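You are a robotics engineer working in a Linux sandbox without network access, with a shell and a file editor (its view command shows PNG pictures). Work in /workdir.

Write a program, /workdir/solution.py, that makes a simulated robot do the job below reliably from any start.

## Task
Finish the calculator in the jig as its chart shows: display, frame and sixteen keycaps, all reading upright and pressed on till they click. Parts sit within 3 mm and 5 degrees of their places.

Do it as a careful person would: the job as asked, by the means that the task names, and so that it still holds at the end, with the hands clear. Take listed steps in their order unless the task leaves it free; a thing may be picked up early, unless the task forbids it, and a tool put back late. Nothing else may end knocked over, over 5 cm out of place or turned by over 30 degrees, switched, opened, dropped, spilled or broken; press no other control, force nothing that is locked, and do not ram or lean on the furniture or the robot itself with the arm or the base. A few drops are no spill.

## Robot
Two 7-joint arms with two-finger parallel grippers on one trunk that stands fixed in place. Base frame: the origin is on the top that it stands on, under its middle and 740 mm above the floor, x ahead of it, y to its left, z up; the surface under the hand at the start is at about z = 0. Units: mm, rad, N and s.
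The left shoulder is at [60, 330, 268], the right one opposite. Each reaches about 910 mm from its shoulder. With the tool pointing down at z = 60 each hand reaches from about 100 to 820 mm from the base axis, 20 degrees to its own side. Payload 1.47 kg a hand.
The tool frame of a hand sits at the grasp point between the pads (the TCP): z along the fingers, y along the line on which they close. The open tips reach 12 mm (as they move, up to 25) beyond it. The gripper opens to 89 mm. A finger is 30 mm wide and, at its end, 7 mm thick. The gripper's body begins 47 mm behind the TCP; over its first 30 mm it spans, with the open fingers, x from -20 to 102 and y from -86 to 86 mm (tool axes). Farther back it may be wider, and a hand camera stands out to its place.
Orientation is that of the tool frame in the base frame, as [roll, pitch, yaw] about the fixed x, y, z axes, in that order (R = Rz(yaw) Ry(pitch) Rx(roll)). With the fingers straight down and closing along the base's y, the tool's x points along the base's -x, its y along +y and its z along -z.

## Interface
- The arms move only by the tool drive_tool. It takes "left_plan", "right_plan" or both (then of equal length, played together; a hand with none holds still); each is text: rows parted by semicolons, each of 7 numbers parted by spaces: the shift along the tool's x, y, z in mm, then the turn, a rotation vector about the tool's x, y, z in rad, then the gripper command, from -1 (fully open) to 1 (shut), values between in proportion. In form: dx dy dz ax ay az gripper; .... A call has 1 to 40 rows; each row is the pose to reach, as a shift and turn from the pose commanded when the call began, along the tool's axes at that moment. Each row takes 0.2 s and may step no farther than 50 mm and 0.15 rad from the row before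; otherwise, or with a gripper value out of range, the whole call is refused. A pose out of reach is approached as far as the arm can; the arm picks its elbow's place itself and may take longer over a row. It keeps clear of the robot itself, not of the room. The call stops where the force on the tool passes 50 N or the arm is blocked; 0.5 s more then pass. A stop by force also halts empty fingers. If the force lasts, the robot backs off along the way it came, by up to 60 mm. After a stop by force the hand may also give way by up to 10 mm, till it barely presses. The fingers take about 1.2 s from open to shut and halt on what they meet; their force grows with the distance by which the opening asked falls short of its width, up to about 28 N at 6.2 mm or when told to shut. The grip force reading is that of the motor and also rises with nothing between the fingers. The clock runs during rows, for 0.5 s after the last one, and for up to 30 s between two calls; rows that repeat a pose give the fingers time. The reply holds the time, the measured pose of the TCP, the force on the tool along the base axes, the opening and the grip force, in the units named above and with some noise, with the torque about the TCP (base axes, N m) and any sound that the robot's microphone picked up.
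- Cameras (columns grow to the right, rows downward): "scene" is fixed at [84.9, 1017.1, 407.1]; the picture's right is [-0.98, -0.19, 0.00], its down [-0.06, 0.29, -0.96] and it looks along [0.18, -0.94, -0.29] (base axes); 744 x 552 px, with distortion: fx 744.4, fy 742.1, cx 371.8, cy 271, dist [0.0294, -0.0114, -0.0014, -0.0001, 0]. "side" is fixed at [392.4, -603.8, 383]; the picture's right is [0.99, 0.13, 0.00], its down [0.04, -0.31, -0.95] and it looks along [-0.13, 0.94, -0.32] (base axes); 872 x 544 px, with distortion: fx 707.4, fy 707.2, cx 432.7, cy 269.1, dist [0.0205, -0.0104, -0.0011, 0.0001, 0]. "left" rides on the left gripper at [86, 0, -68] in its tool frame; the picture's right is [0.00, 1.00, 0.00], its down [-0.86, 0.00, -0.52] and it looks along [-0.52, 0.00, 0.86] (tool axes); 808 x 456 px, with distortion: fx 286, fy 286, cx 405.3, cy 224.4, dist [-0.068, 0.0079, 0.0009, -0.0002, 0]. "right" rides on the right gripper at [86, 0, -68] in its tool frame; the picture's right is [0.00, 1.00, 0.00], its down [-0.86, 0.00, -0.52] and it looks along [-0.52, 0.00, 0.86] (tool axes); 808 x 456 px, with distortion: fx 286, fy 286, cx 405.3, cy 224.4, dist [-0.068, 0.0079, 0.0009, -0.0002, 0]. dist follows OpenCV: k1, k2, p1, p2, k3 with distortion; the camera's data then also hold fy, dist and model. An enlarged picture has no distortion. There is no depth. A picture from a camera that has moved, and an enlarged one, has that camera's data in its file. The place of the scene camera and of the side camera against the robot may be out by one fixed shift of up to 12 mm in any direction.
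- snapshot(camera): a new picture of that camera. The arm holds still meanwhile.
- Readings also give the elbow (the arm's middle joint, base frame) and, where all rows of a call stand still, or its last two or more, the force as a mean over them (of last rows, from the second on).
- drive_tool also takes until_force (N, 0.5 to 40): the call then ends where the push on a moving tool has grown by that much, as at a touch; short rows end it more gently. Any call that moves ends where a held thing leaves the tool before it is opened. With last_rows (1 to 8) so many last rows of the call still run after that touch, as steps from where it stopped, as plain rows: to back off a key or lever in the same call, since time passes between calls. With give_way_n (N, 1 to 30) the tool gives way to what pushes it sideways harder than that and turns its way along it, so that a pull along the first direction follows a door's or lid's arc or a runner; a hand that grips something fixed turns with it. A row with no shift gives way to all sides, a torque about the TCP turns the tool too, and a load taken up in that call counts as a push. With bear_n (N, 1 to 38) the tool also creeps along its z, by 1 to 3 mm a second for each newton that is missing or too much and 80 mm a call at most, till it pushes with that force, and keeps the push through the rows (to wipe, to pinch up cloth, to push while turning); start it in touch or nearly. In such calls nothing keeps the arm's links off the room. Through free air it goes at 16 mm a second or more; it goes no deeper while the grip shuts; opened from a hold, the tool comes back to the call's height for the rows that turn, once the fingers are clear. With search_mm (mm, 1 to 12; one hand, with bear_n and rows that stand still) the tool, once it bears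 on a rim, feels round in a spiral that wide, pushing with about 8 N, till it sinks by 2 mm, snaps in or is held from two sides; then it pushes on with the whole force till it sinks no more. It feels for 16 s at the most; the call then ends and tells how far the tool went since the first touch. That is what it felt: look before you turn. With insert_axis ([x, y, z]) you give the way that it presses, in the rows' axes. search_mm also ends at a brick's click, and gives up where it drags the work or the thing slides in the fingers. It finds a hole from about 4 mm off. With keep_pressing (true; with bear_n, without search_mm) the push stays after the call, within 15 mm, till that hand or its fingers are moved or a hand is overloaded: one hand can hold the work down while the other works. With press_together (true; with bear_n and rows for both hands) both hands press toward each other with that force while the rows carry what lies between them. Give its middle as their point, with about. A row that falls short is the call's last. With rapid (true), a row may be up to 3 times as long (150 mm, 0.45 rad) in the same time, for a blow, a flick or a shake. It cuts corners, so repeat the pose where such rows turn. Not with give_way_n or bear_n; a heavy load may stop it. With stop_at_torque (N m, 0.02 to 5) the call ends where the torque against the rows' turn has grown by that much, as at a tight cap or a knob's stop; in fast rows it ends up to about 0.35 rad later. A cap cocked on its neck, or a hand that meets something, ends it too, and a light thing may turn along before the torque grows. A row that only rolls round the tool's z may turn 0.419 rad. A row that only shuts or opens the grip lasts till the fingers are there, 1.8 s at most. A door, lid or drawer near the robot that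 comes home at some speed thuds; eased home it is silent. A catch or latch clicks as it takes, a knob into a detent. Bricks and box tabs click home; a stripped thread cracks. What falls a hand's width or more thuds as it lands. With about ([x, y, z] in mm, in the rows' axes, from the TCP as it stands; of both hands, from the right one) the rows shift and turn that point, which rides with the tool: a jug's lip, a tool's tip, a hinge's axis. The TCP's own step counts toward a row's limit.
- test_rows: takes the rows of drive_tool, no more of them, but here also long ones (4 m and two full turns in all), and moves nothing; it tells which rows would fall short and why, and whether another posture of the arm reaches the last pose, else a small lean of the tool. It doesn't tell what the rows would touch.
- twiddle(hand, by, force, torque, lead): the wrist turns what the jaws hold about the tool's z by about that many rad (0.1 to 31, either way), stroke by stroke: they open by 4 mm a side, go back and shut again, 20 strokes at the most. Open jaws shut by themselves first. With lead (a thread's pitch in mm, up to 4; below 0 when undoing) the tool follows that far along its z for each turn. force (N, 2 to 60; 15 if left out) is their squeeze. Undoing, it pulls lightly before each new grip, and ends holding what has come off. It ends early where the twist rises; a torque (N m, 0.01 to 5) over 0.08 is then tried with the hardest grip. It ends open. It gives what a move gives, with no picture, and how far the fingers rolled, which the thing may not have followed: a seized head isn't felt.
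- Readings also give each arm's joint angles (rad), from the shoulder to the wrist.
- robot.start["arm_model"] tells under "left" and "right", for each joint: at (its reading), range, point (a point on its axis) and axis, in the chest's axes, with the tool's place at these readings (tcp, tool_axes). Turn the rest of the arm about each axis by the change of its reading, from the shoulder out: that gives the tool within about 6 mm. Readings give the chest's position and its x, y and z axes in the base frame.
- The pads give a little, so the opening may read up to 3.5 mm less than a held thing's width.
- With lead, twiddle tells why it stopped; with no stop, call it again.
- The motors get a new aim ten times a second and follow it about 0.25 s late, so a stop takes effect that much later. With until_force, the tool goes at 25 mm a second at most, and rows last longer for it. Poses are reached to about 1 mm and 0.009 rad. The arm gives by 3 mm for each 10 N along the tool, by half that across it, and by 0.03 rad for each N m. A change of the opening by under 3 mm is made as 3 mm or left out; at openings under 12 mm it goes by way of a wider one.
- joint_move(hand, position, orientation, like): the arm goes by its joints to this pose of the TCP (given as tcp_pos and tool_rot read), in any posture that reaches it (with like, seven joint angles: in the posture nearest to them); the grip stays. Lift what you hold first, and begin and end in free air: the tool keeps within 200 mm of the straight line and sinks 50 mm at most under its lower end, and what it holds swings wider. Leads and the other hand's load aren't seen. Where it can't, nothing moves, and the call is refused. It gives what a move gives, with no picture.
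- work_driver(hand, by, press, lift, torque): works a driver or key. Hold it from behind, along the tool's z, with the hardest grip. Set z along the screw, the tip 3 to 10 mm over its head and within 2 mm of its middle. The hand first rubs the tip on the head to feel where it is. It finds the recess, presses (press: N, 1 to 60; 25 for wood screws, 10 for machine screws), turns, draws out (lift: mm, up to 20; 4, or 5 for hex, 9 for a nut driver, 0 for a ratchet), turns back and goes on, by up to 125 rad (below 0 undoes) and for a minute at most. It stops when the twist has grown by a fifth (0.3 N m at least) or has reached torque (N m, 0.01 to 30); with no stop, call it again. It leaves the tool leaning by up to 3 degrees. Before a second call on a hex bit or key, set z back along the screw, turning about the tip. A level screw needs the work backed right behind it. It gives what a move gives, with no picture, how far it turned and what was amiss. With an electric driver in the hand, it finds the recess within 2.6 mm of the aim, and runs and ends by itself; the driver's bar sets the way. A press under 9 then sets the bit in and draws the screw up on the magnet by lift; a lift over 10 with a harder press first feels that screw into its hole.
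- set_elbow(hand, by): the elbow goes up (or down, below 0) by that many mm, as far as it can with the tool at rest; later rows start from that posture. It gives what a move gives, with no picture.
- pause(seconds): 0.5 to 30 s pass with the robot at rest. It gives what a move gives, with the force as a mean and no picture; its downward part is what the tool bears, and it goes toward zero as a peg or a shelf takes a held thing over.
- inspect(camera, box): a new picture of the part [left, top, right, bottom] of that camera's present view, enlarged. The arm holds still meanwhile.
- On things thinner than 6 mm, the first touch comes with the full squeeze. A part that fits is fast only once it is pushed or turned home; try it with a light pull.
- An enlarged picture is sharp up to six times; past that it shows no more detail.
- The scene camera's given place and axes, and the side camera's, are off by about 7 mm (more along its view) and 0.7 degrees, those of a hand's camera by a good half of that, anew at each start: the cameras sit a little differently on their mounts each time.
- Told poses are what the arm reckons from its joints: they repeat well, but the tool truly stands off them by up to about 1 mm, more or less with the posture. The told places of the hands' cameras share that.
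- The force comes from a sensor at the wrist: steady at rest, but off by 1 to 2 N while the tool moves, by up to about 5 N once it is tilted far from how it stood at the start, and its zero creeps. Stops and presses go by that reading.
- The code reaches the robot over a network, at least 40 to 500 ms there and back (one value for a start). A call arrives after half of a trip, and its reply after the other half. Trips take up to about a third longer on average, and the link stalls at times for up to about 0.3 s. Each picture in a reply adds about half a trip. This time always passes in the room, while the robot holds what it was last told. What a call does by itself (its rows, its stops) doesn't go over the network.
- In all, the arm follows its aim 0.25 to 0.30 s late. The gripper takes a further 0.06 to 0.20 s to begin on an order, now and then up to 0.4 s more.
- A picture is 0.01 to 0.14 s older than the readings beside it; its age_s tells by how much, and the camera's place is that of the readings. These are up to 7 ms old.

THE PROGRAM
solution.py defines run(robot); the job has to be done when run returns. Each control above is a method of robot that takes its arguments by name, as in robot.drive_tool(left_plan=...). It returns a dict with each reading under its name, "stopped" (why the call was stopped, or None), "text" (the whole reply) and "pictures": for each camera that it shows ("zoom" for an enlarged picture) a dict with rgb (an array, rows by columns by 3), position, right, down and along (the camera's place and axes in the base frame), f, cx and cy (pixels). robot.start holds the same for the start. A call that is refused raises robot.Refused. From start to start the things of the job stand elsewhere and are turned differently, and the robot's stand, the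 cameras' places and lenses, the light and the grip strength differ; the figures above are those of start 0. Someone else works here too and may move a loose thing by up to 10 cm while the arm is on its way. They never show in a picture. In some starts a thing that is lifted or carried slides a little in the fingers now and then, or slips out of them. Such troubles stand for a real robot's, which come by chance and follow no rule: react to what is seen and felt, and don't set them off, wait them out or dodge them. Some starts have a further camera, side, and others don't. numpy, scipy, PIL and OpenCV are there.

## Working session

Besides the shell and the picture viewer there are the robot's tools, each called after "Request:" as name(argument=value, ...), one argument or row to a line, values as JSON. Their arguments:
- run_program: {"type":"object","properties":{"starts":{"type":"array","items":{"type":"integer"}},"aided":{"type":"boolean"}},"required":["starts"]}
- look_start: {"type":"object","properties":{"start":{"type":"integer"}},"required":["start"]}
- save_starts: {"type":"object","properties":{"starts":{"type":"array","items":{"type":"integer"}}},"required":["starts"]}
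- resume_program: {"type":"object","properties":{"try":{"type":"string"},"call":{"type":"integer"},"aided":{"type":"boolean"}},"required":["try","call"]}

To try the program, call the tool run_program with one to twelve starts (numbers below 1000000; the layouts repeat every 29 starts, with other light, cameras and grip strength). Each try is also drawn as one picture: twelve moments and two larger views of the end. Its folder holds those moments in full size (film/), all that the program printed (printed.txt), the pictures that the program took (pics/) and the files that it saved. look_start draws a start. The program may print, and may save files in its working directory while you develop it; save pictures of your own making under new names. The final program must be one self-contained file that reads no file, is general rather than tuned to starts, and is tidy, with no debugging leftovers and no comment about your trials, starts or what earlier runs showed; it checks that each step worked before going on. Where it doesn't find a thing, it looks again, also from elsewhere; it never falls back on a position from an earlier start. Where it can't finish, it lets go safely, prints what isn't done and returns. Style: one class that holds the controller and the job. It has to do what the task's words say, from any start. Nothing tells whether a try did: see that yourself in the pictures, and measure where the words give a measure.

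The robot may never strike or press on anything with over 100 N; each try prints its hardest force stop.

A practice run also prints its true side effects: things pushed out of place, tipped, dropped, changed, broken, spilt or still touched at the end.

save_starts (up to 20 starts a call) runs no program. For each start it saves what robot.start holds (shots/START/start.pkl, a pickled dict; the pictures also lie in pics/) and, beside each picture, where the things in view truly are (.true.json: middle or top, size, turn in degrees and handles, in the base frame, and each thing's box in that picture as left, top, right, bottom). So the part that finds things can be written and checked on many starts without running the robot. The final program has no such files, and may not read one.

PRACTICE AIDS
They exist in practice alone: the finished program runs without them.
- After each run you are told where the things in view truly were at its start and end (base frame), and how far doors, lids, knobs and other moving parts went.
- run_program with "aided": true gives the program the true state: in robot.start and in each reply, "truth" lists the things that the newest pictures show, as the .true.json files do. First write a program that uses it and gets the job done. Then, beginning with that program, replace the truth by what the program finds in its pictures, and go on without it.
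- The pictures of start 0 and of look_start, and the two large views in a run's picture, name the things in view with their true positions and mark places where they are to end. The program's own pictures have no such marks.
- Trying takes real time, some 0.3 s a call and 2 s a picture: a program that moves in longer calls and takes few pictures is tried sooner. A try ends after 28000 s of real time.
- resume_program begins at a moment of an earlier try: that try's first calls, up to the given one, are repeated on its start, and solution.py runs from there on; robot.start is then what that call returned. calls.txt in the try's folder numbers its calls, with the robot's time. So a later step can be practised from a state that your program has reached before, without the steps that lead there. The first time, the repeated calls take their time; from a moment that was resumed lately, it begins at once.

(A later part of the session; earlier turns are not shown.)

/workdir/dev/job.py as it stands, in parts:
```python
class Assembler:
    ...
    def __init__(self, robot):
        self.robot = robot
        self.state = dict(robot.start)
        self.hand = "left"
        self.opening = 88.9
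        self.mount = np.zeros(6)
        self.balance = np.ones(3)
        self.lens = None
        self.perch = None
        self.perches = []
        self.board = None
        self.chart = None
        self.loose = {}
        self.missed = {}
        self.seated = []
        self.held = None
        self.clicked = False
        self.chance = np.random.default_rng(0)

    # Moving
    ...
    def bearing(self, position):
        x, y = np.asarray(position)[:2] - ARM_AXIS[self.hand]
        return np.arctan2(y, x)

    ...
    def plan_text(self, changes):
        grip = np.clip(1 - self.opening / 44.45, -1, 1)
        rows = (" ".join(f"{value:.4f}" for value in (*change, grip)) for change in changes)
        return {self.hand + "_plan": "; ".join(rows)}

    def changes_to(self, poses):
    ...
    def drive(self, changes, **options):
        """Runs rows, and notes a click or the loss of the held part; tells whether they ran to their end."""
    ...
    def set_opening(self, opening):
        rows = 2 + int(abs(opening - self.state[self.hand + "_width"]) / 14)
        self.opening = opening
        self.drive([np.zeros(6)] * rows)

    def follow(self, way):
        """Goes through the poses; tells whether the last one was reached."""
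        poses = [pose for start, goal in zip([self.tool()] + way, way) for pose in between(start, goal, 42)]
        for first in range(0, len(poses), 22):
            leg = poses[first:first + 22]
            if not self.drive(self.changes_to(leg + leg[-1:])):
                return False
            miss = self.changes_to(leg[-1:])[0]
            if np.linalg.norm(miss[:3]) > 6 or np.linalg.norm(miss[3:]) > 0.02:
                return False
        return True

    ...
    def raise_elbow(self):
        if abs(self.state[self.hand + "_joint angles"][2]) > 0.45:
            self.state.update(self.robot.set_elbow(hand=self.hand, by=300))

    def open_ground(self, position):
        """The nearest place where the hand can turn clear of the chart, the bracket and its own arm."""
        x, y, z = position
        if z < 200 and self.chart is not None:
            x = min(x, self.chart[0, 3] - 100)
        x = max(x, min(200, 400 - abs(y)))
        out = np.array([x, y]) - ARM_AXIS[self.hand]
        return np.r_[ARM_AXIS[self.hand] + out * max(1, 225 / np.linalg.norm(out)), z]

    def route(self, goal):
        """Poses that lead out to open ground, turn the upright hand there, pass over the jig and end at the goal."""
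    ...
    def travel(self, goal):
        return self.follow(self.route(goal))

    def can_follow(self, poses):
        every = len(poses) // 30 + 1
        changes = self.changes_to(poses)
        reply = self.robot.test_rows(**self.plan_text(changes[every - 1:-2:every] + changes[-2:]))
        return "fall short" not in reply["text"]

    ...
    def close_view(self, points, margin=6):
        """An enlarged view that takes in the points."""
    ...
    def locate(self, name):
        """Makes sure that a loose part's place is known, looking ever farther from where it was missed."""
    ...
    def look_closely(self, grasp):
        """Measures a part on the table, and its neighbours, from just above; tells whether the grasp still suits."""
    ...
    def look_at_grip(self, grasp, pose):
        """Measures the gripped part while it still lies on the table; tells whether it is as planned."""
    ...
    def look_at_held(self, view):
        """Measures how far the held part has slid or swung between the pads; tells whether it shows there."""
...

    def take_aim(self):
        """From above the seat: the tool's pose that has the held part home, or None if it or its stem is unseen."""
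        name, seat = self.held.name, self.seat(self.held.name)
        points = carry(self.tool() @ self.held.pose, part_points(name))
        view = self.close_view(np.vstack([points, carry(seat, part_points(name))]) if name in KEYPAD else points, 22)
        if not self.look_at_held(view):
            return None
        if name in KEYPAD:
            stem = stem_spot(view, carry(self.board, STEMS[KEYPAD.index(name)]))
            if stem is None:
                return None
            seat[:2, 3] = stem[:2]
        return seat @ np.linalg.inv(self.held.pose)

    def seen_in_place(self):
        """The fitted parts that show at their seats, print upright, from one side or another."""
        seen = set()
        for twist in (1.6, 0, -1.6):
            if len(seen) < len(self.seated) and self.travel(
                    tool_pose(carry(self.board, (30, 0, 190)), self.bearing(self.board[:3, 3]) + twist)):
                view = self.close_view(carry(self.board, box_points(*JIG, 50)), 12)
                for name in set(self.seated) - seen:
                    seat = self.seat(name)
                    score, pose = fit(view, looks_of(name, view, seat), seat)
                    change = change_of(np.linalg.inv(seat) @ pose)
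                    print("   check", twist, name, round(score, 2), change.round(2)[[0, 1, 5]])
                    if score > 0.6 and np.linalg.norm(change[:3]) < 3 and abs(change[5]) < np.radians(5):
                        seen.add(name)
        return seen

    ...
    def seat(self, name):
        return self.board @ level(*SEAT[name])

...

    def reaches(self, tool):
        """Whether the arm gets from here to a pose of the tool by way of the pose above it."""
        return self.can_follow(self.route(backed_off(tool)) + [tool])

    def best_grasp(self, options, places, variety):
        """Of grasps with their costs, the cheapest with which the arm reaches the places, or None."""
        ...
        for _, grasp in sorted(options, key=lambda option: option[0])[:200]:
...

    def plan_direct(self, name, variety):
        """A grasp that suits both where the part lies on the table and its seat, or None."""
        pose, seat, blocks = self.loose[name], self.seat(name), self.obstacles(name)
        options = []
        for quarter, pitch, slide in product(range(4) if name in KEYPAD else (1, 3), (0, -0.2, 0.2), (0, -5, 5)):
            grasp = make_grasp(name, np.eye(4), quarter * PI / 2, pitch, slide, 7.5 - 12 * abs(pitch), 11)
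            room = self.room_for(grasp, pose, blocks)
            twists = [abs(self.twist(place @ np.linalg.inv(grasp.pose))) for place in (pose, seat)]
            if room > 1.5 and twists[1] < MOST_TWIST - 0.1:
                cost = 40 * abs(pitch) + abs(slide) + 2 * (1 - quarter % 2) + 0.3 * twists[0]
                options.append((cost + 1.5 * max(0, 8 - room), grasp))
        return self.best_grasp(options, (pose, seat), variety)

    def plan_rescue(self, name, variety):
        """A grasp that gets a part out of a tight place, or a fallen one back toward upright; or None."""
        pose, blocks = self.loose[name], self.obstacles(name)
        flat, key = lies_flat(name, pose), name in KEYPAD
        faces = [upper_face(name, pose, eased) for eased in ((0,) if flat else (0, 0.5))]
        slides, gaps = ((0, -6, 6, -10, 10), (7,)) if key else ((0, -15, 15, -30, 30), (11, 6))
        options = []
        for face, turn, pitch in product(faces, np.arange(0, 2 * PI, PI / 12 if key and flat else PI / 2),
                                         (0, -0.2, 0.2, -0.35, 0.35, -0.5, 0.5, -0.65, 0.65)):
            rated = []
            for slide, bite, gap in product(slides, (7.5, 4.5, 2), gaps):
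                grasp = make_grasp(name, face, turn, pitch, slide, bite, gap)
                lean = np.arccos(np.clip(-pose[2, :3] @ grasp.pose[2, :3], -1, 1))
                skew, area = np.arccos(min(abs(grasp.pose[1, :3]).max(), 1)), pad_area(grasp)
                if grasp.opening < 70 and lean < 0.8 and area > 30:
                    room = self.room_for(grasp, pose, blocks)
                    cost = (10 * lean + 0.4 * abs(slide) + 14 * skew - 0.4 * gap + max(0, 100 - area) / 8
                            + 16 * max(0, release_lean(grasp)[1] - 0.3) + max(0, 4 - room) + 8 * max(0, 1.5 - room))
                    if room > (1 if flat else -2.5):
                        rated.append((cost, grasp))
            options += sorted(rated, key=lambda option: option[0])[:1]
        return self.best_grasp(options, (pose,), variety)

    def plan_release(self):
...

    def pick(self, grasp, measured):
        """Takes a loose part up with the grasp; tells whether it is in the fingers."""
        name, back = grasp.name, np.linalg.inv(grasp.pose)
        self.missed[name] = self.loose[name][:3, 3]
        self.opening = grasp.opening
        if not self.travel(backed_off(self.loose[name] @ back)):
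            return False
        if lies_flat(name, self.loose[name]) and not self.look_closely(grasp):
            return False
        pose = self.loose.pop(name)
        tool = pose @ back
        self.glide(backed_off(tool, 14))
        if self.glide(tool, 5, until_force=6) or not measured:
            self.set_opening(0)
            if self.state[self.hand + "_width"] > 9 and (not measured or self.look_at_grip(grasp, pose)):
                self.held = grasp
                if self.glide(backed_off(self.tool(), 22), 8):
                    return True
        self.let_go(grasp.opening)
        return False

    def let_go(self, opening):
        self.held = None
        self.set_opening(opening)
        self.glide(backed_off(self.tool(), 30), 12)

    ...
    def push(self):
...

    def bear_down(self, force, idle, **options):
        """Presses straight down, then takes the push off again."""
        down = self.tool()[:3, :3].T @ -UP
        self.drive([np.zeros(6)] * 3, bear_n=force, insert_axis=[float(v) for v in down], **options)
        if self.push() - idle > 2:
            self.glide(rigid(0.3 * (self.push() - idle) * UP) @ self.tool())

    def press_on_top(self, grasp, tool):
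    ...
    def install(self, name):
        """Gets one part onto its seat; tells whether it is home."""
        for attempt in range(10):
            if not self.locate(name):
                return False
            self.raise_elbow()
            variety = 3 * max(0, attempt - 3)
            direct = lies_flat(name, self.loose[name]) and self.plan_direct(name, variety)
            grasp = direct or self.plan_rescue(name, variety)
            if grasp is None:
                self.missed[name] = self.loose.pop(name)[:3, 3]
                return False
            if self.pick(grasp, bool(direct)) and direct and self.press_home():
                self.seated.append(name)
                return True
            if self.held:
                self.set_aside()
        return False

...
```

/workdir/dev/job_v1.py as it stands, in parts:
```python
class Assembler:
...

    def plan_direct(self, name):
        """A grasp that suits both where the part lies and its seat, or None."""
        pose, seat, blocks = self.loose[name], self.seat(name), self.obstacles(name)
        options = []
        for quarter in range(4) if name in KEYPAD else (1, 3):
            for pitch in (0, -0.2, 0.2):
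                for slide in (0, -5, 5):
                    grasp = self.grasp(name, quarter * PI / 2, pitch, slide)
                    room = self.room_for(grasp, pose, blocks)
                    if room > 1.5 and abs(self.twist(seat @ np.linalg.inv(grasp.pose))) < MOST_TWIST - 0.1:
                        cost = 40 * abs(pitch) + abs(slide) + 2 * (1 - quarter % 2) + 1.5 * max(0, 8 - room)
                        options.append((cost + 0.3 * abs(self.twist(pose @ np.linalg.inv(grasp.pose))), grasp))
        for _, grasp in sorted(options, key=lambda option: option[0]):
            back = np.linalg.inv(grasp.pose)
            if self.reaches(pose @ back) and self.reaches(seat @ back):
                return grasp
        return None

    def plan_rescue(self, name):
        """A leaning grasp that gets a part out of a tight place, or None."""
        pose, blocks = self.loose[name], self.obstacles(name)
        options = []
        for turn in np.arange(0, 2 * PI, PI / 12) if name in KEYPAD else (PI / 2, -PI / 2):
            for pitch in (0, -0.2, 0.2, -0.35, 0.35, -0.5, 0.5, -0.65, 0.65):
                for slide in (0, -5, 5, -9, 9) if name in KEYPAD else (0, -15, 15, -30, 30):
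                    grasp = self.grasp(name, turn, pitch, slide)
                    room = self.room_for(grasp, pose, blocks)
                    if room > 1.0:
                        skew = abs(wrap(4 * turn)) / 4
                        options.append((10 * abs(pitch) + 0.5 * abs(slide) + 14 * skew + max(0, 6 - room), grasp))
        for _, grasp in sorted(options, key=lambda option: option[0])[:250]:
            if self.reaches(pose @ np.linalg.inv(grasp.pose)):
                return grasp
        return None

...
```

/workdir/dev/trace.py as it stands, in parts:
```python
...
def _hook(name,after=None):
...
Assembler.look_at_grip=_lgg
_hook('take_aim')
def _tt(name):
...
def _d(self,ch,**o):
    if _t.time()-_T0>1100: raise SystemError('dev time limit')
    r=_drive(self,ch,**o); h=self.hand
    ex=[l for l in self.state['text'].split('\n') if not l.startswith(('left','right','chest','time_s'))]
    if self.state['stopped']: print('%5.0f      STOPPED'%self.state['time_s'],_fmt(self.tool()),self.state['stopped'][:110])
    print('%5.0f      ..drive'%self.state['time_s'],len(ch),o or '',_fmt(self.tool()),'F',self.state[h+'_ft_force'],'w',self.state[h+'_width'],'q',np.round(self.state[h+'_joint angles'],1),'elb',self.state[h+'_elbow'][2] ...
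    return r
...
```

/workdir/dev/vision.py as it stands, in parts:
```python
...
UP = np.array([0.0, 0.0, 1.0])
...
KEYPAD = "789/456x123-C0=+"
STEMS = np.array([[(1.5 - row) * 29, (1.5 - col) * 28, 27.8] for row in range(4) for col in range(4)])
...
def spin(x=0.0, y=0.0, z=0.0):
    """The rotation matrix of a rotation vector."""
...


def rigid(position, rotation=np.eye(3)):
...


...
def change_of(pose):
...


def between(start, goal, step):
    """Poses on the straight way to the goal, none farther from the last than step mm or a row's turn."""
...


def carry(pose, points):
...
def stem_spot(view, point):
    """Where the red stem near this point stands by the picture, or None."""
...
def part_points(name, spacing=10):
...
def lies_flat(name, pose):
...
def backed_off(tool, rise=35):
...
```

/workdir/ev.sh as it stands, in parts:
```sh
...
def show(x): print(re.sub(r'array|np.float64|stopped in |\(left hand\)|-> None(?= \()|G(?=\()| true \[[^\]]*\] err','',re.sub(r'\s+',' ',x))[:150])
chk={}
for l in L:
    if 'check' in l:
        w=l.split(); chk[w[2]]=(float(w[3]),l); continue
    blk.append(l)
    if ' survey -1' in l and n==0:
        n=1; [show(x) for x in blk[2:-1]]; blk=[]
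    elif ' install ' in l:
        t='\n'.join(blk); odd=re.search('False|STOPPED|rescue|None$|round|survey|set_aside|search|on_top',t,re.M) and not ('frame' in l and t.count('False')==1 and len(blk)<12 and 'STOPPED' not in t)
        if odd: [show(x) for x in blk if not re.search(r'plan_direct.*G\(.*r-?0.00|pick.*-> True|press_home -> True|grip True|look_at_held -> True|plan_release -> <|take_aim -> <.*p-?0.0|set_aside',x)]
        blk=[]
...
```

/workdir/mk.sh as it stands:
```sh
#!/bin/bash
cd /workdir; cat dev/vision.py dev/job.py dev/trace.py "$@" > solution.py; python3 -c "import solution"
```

```bash
cd /workdir && python3 - <<'P'
j=open('dev/job.py').read()
def sub(a,b):
    global j
    assert a in j,a
    j=j.replace(a,b)
def cut(a,b,new):
    global j
    i=j.index(a); k=j.index(b,i); j=j[:i]+new+j[k:]
sub("        self.chance = np.random.default_rng(0)\n","")
sub("        self.seated = []\n","        self.failed = []\n        self.seated = []\n")
cut('    def follow(','    def open_ground','''    def move_elbow(self, by):
        self.state.update(self.robot.set_elbow(hand=self.hand, by=by))

    def short_of(self, goal):
        change = self.changes_to([goal])[0]
        return max(np.linalg.norm(change[:3]), 150 * np.linalg.norm(change[3:]))

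    def glide(self, goal, step=30.0, **options):
        """Goes straight to a pose nearby, shifting the elbow if the arm falls short; tells whether it got there."""
        for by in (0, -40, -60, 200):
            if by:
                self.move_elbow(by)
            if not self.drive(self.changes_to(between(self.tool(), goal, step))[:40], **options):
                return False
            if self.short_of(goal) < 3.5:
                return True
        return False

    def follow(self, way):
        """Goes through the poses; tells whether the last one was reached."""
        poses = [pose for start, goal in zip([self.tool()] + way, way) for pose in between(start, goal, 42)]
        for first in range(0, len(poses), 22):
            leg = poses[first:first + 22]
            if not self.drive(self.changes_to(leg + leg[-1:])):
                return False
            if self.short_of(leg[-1]) > 5 and not (self.short_of(leg[-1]) < 50 and self.glide(leg[-1], 15)):
                return False
        return True

''')
cut('    def take_aim','    def seen_in_place','''    def take_aim(self):
        """From above the seat: the tool's pose that has the held part home, or None if it or the stems are unseen."""
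        name = self.held.name
        stems = carry(self.board, STEMS[[KEYPAD.index(name)] if name in KEYPAD else range(4)])
        view = self.close_view(np.vstack([carry(self.tool() @ self.held.pose, part_points(name)), stems]), 26)
        shifts = [spot - stem for stem in stems if (spot := stem_spot(view, stem)) is not None]
        self.shifts = shifts
        if not (self.look_at_held(view) and shifts):
            return None
        return rigid(np.median(shifts, axis=0)) @ self.seat(name) @ np.linalg.inv(self.held.pose)

''')
cut('    def reaches(','    def plan_direct','''    def reaches(self, tool, margin=0):
        """Whether the arm gets to a pose of the tool from above, and a margin nearer to its own axis."""
        inward = rigid(spin(z=self.bearing(tool[:3, 3])) @ (-margin, 0, 0))
        return self.can_follow(self.route(backed_off(tool)) + [tool, inward @ tool])

    def by_cost(self, options, pose):
        """The grasps of (cost, grasp) options, the cheapest first; each failure at a like place adds to the cost."""
        def total(option):
            tool = pose @ np.linalg.inv(option[1].pose)
            changes = [change_of(np.linalg.inv(tool) @ failed) for failed in self.failed]
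            return option[0] + sum(6 for c in changes if np.linalg.norm(c[:3]) < 15 and np.linalg.norm(c[3:]) < 0.12)

        return [grasp for _, grasp in sorted(options, key=total)]

''')
sub("def plan_direct(self, name, variety):","def plan_direct(self, name):")
sub("        return self.best_grasp(options, (pose, seat), variety)\n",'''        for grasp in self.by_cost(options, pose):
            back = np.linalg.inv(grasp.pose)
            if self.reaches(pose @ back, 8) and self.reaches(seat @ back):
                return grasp
        return None
''')
sub("def plan_rescue(self, name, variety):","def plan_rescue(self, name):")
sub("        return self.best_grasp(options, (pose,), variety)\n",'''        grasps = self.by_cost(options, pose)
        for margin, count in ((8, 40), (0, 200)):
            for grasp in grasps[:count]:
                if self.reaches(pose @ np.linalg.inv(grasp.pose), margin):
                    return grasp
        return None
''')
cut('    def pick(','    def let_go','''    def pick(self, grasp, measured):
        """Takes a loose part up with the grasp; tells whether it is in the fingers."""
        name, back = grasp.name, np.linalg.inv(grasp.pose)
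        self.missed[name] = self.loose[name][:3, 3]
        self.failed.append(self.loose[name] @ back)
        self.opening = grasp.opening
        if not self.travel(backed_off(self.loose[name] @ back)):
            return False
        if lies_flat(name, self.loose[name]) and not self.look_closely(grasp):
            self.failed.pop()
            return False
        pose = self.loose.pop(name)
        tool = pose @ back
        self.glide(backed_off(tool, 14))
        if self.glide(tool, 5, until_force=6) or not measured and self.short_of(tool) < 8:
            self.set_opening(0)
            if self.state[self.hand + "_width"] > 9 and (not measured or self.look_at_grip(grasp, pose)):
                self.held = grasp
                if self.glide(backed_off(self.tool(), 22), 8):
                    self.failed.pop()
                    return True
        self.let_go(grasp.opening)
        return False

''')
sub("            self.glide(rigid(0.3 * (self.push() - idle) * UP) @ self.tool())\n","            self.drive(self.changes_to([rigid(0.3 * (self.push() - idle) * UP) @ self.tool()]))\n")
sub('''        for attempt in range(10):
            if not self.locate(name):
                return False
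            self.raise_elbow()
            variety = 3 * max(0, attempt - 3)
            direct = lies_flat(name, self.loose[name]) and self.plan_direct(name, variety)
            grasp = direct or self.plan_rescue(name, variety)
''','''        for _ in range(10):
            if not self.locate(name):
                return False
            if self.state[self.hand + "_elbow"][2] < 480:
                self.move_elbow(300)
            direct = lies_flat(name, self.loose[name]) and self.plan_direct(name)
            grasp = direct or self.plan_rescue(name)
''')
sub("self.plan_text(changes[every - 1:-2:every] + changes[-2:])","self.plan_text(changes[every - 1:-3:every] + changes[-3:])")
open('dev/job.py','w').write(j)
t=open('dev/trace.py').read()
t=t.replace("_hook('take_aim')","_hook('take_aim',lambda s:np.round(s.shifts,1)[...,:2].tolist() if s.shifts else 'NO STEM')\n_hook('move_elbow',lambda s:np.round(s.state['left_joint angles'],2)[2])")
t=t.replace("_T0>1100","_T0>1500")
open('dev/trace.py','w').write(t)
P
./mk.sh; sed -i 's/|set_aside'"'"',x)/|set_aside|move_elbow 300|STOPPED.*as much as was asked'"'"',x)/; s/False|STOPPED|rescue|None\$/False|STOPPED|rescue|None$|move_elbow -|NO STEM/' ev.sh; grep -c 'move_elbow' ev.sh
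```

```text
2
```

Request:
run_program(
  starts=[19,7,20,10,5,27],
  aided=true,
)

```text
start 19: the program ran to its end; ended at 834 s after 498 calls; force stops 0; side effects: none; picture: runs/021_start19/film.png
truly, at the start (base frame, mm): display module middle [137.0, 169.0, 6.0], turned -52.0 degrees; display frame middle [297.0, -66.0, 7.0], turned 174.0 degrees; seven keycap middle [285.0, 367.0, 7.0], turned -5.0 degrees; eight keycap middle [107.0, 12.0, 7.0], turned 39.0 degrees; nine keycap middle [247.0, 313.0, 7.0], turned -153.0 degrees; divide keycap middle [434.0, 318.0, 7.0], turned 53.0 degrees; four keycap middle [196.0, 29.0, 7.0], turned -94.0 degrees; five keycap middle [364.0, 290.0, 7.0], turned -86.0 degrees; six keycap middle [407.0, 397.0, 7.0], turned -160.0 degrees; times keycap middle [485.0, 26.0, 7.0], turned -125.0 degrees; one keycap middle [335.0, 40.0, 7.0], turned 44.0 degrees; two keycap middle [156.0, 320.0, 7.0], turned 25.0 degrees; three keycap middle [215.0, 388.0, 7.0], turned -70.0 degrees; minus keycap middle [484.0, 135.0, 7.0], turned -140.0 degrees; clear keycap middle [66.0, -63.0, 7.0], turned -157.0 degrees; zero keycap middle [451.0, 385.0, 7.0], turned -157.0 degrees
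truly, at the end (base frame, mm): display module middle [408.0, 170.0, 27.0], turned -90.0 degrees; display frame middle [408.0, 170.0, 28.0], turned 90.0 degrees; seven keycap middle [352.0, 212.0, 32.0], turned -90.0 degrees; eight keycap middle [352.0, 184.0, 32.0], turned -89.0 degrees; nine keycap middle [352.0, 156.0, 32.0], turned -89.0 degrees; divide keycap middle [352.0, 128.0, 32.0], turned -91.0 degrees; four keycap middle [323.0, 212.0, 32.0], turned -90.0 degrees; five keycap middle [323.0, 184.0, 32.0], turned -90.0 degrees; six keycap middle [323.0, 156.0, 32.0], turned -90.0 degrees; times keycap middle [323.0, 128.0, 32.0], turned -90.0 degrees; one keycap middle [294.0, 212.0, 32.0], turned -90.0 degrees; two keycap middle [294.0, 184.0, 32.0], turned -90.0 degrees; three keycap middle [294.0, 156.0, 32.0], turned -89.0 degrees; minus keycap middle [294.0, 128.0, 32.0], turned -90.0 degrees; clear keycap middle [265.0, 212.0, 32.0], turned -90.0 degrees; zero keycap middle [265.0, 184.0, 32.0], turned -90.0 degrees

start 7: the program ran to its end; ended at 1188 s after 1094 calls; force stops 0; side effects: none; picture: runs/021_start7/film.png
truly, at the start (base frame, mm): display module middle [415.0, 295.0, 6.0], turned 94.0 degrees; display frame middle [413.0, -98.0, 7.0], turned -93.0 degrees; seven keycap middle [205.0, 277.0, 7.0], turned -112.0 degrees; eight keycap middle [291.0, -93.0, 7.0], turned -103.0 degrees; nine keycap middle [311.0, -39.0, 7.0], turned -176.0 degrees; divide keycap middle [184.0, -102.0, 7.0], turned 75.0 degrees; four keycap middle [291.0, 4.0, 7.0], turned 174.0 degrees; five keycap middle [326.0, 283.0, 7.0], turned -25.0 degrees; six keycap middle [213.0, -17.0, 7.0], turned 7.0 degrees; times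 keycap middle [249.0, -57.0, 7.0], turned -98.0 degrees; one keycap middle [153.0, -56.0, 7.0], turned -160.0 degrees; two keycap middle [251.0, 347.0, 7.0], turned 116.0 degrees; three keycap middle [77.0, 148.0, 7.0], turned -159.0 degrees; minus keycap middle [135.0, 376.0, 7.0], turned 166.0 degrees; clear keycap middle [107.0, 87.0, 7.0], turned 157.0 degrees; zero keycap middle [430.0, 64.0, 7.0], turned 9.0 degrees
truly, at the end (base frame, mm): display module middle [358.0, 120.0, 27.0], turned -90.0 degrees; display frame middle [358.0, 120.0, 28.0], turned 90.0 degrees; seven keycap middle [302.0, 162.0, 32.0], turned -90.0 degrees; eight keycap middle [302.0, 134.0, 32.0], turned -90.0 degrees; nine keycap middle [302.0, 106.0, 32.0], turned -90.0 degrees; divide keycap middle [302.0, 78.0, 32.0], turned -90.0 degrees; four keycap middle [273.0, 162.0, 32.0], turned -90.0 degrees; five keycap middle [273.0, 134.0, 32.0], turned -90.0 degrees; six keycap middle [273.0, 106.0, 33.0], turned -85.0 degrees; times keycap middle [273.0, 78.0, 32.0], turned -90.0 degrees; one keycap middle [244.0, 162.0, 32.0], turned -90.0 degrees; two keycap middle [244.0, 134.0, 32.0], turned -90.0 degrees; three keycap middle [244.0, 106.0, 32.0], turned -90.0 degrees; minus keycap middle [135.0, 376.0, 7.0], turned 166.0 degrees; clear keycap middle [215.0, 162.0, 32.0], turned -90.0 degrees; zero keycap middle [215.0, 134.0, 32.0], turned -90.0 degrees

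start 20: the program ran to its end; ended at 635 s after 636 calls; force stops 0; side effects: none; picture: runs/021_start20/film.png
truly, at the start (base frame, mm): display module middle [392.0, 278.0, 6.0], turned 112.0 degrees; display frame middle [384.0, -43.0, 7.0], turned -88.0 degrees; seven keycap middle [183.0, 242.0, 7.0], turned 103.0 degrees; eight keycap middle [131.0, 119.0, 7.0], turned 160.0 degrees; nine keycap middle [294.0, -59.0, 7.0], turned -44.0 degrees; divide keycap middle [82.0, 4.0, 7.0], turned -141.0 degrees; four keycap middle [154.0, -18.0, 7.0], turned 58.0 degrees; five keycap middle [66.0, 61.0, 7.0], turned 125.0 degrees; six keycap middle [130.0, 199.0, 7.0], turned 150.0 degrees; times keycap middle [236.0, -36.0, 7.0], turned 27.0 degrees; one keycap middle [332.0, 270.0, 7.0], turned 97.0 degrees; two keycap middle [251.0, 276.0, 7.0], turned -163.0 degrees; three keycap middle [330.0, -10.0, 7.0], turned -165.0 degrees; minus keycap middle [185.0, 335.0, 7.0], turned -163.0 degrees; clear keycap middle [224.0, -109.0, 7.0], turned -129.0 degrees; zero keycap middle [433.0, 121.0, 7.0], turned 122.0 degrees
truly, at the end (base frame, mm): display module middle [358.0, 120.0, 27.0], turned -90.0 degrees; display frame middle [358.0, 120.0, 28.0], turned -90.0 degrees; seven keycap middle [303.0, 162.0, 32.0], turned -90.0 degrees; eight keycap middle [302.0, 134.0, 32.0], turned -90.0 degrees; nine keycap middle [302.0, 106.0, 32.0], turned -90.0 degrees; divide keycap middle [302.0, 78.0, 32.0], turned -90.0 degrees; four keycap middle [274.0, 162.0, 32.0], turned -90.0 degrees; five keycap middle [273.0, 134.0, 32.0], turned -90.0 degrees; six keycap middle [273.0, 106.0, 32.0], turned -90.0 degrees; times keycap middle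 [273.0, 78.0, 32.0], turned -90.0 degrees; one keycap middle [245.0, 162.0, 32.0], turned -90.0 degrees; two keycap middle [244.0, 134.0, 32.0], turned -90.0 degrees; three keycap middle [244.0, 106.0, 32.0], turned -90.0 degrees; minus keycap middle [244.0, 78.0, 32.0], turned -90.0 degrees; clear keycap middle [216.0, 162.0, 32.0], turned -91.0 degrees; zero keycap middle [215.0, 134.0, 32.0], turned -90.0 degrees

start 10: the program ran to its end; ended at 736 s after 549 calls; force stops 0; side effects: none; picture: runs/021_start10/film.png
truly, at the start (base frame, mm): display module middle [492.0, 228.0, 6.0], turned -105.0 degrees; display frame middle [456.0, 7.0, 7.0], turned -100.0 degrees; seven keycap middle [369.0, 381.0, 7.0], turned -10.0 degrees; eight keycap middle [338.0, 64.0, 7.0], turned -163.0 degrees; nine keycap middle [202.0, 140.0, 7.0], turned 175.0 degrees; divide keycap middle [322.0, -47.0, 7.0], turned 104.0 degrees; four keycap middle [365.0, -52.0, 7.0], turned 86.0 degrees; five keycap middle [188.0, 361.0, 7.0], turned 144.0 degrees; six keycap middle [65.0, 172.0, 7.0], turned 93.0 degrees; times keycap middle [547.0, -77.0, 7.0], turned 15.0 degrees; one keycap middle [279.0, -80.0, 7.0], turned 46.0 degrees; two keycap middle [240.0, 13.0, 7.0], turned 153.0 degrees; three keycap middle [150.0, 103.0, 7.0], turned 109.0 degrees; minus keycap middle [323.0, 306.0, 7.0], turned 123.0 degrees; clear keycap middle [245.0, -28.0, 7.0], turned -160.0 degrees; zero keycap middle [195.0, 294.0, 7.0], turned -4.0 degrees
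truly, at the end (base frame, mm): display module middle [408.0, 170.0, 27.0], turned -90.0 degrees; display frame middle [408.0, 170.0, 28.0], turned -90.0 degrees; seven keycap middle [352.0, 212.0, 32.0], turned -90.0 degrees; eight keycap middle [352.0, 184.0, 32.0], turned -90.0 degrees; nine keycap middle [352.0, 156.0, 32.0], turned -90.0 degrees; divide keycap middle [352.0, 128.0, 32.0], turned -89.0 degrees; four keycap middle [323.0, 212.0, 32.0], turned -90.0 degrees; five keycap middle [323.0, 184.0, 32.0], turned -90.0 degrees; six keycap middle [323.0, 156.0, 32.0], turned -90.0 degrees; times keycap middle [323.0, 128.0, 32.0], turned -90.0 degrees; one keycap middle [294.0, 212.0, 32.0], turned -91.0 degrees; two keycap middle [294.0, 184.0, 32.0], turned -90.0 degrees; three keycap middle [294.0, 156.0, 32.0], turned -90.0 degrees; minus keycap middle [294.0, 128.0, 32.0], turned -90.0 degrees; clear keycap middle [265.0, 212.0, 32.0], turned -90.0 degrees; zero keycap middle [265.0, 184.0, 32.0], turned -90.0 degrees

start 5: the program ran to its end; ended at 724 s after 488 calls; force stops 1, the hardest at 50 N; side effects: none; picture: runs/021_start5/film.png
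truly, at the start (base frame, mm): display module middle [482.0, 536.0, 6.0], turned -90.0 degrees; display frame middle [478.0, 182.0, 7.0], turned -88.0 degrees; seven keycap middle [185.0, 469.0, 7.0], turned 59.0 degrees; nine keycap middle [357.0, 237.0, 7.0], turned 149.0 degrees; divide keycap middle [123.0, 402.0, 7.0], turned 56.0 degrees; four keycap middle [303.0, 229.0, 7.0], turned 63.0 degrees; five keycap middle [322.0, 467.0, 7.0], turned 60.0 degrees; six keycap middle [166.0, 528.0, 7.0], turned 111.0 degrees; times keycap middle [491.0, 308.0, 7.0], turned 124.0 degrees; one keycap middle [364.0, 279.0, 7.0], turned 100.0 degrees; two keycap middle [264.0, 594.0, 7.0], turned 46.0 degrees; three keycap middle [180.0, 573.0, 7.0], turned 77.0 degrees; minus keycap middle [399.0, 481.0, 7.0], turned 101.0 degrees; clear keycap middle [368.0, 156.0, 7.0], turned -58.0 degrees; zero keycap middle [405.0, 207.0, 7.0], turned 25.0 degrees; equals keycap middle [212.0, 185.0, 7.0], turned -38.0 degrees
truly, at the end (base frame, mm): display module middle [408.0, 370.0, 27.0], turned -90.0 degrees; display frame middle [408.0, 370.0, 28.0], turned -90.0 degrees; seven keycap middle [352.0, 412.0, 32.0], turned -90.0 degrees; eight keycap middle [352.0, 384.0, 32.0], turned -90.0 degrees; nine keycap middle [352.0, 356.0, 32.0], turned -90.0 degrees; divide keycap middle [352.0, 328.0, 32.0], turned -90.0 degrees; four keycap middle [323.0, 412.0, 32.0], turned -90.0 degrees; five keycap middle [323.0, 384.0, 32.0], turned -90.0 degrees; six keycap middle [323.0, 356.0, 32.0], turned -90.0 degrees; times keycap middle [323.0, 328.0, 32.0], turned -90.0 degrees; one keycap middle [294.0, 412.0, 32.0], turned -90.0 degrees; two keycap middle [294.0, 384.0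, 32.0], turned -90.0 degrees; three keycap middle [294.0, 356.0, 32.0], turned -90.0 degrees; minus keycap middle [294.0, 328.0, 32.0], turned -90.0 degrees; clear keycap middle [265.0, 412.0, 32.0], turned -90.0 degrees; zero keycap middle [265.0, 384.0, 32.0], turned -90.0 degrees

start 27: the program ran to its end; ended at 690 s after 510 calls; force stops 0; side effects: none; picture: runs/021_start27/film.png
truly, at the start (base frame, mm): display module middle [362.0, 341.0, 6.0], turned 12.0 degrees; display frame middle [437.0, -53.0, 7.0], turned -93.0 degrees; seven keycap middle [276.0, 325.0, 7.0], turned 42.0 degrees; eight keycap middle [284.0, -119.0, 7.0], turned 27.0 degrees; nine keycap middle [136.0, 90.0, 7.0], turned 70.0 degrees; divide keycap middle [372.0, -34.0, 7.0], turned -8.0 degrees; four keycap middle [412.0, -141.0, 7.0], turned -153.0 degrees; five keycap middle [31.0, 125.0, 7.0], turned 11.0 degrees; six keycap middle [289.0, -9.0, 7.0], turned 107.0 degrees; times keycap middle [188.0, 244.0, 7.0], turned -148.0 degrees; one keycap middle [101.0, 31.0, 7.0], turned -60.0 degrees; two keycap middle [337.0, 8.0, 7.0], turned -36.0 degrees; three keycap middle [316.0, 231.0, 7.0], turned -113.0 degrees; minus keycap middle [69.0, 202.0, 7.0], turned -14.0 degrees; clear keycap middle [206.0, -94.0, 7.0], turned 139.0 degrees; zero keycap middle [393.0, 265.0, 7.0], turned -120.0 degrees
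truly, at the end (base frame, mm): display module middle [358.0, 120.0, 27.0], turned -90.0 degrees; display frame middle [358.0, 120.0, 28.0], turned 90.0 degrees; seven keycap middle [302.0, 162.0, 32.0], turned -90.0 degrees; eight keycap middle [302.0, 134.0, 32.0], turned -90.0 degrees; nine keycap middle [302.0, 106.0, 32.0], turned -89.0 degrees; divide keycap middle [302.0, 78.0, 32.0], turned -90.0 degrees; four keycap middle [273.0, 162.0, 32.0], turned -90.0 degrees; five keycap middle [273.0, 134.0, 32.0], turned -91.0 degrees; six keycap middle [273.0, 106.0, 32.0], turned -90.0 degrees; times keycap middle [273.0, 78.0, 32.0], turned -90.0 degrees; one keycap middle [244.0, 162.0, 32.0], turned -91.0 degrees; two keycap middle [244.0, 134.0, 32.0], turned -90.0 degrees; three keycap middle [244.0, 106.0, 32.0], turned -89.0 degrees; minus keycap middle [244.0, 78.0, 32.0], turned -90.0 degrees; clear keycap middle [215.0, 162.0, 32.0], turned -90.0 degrees; zero keycap middle [215.0, 134.0, 32.0], turned -90.0 degrees
```

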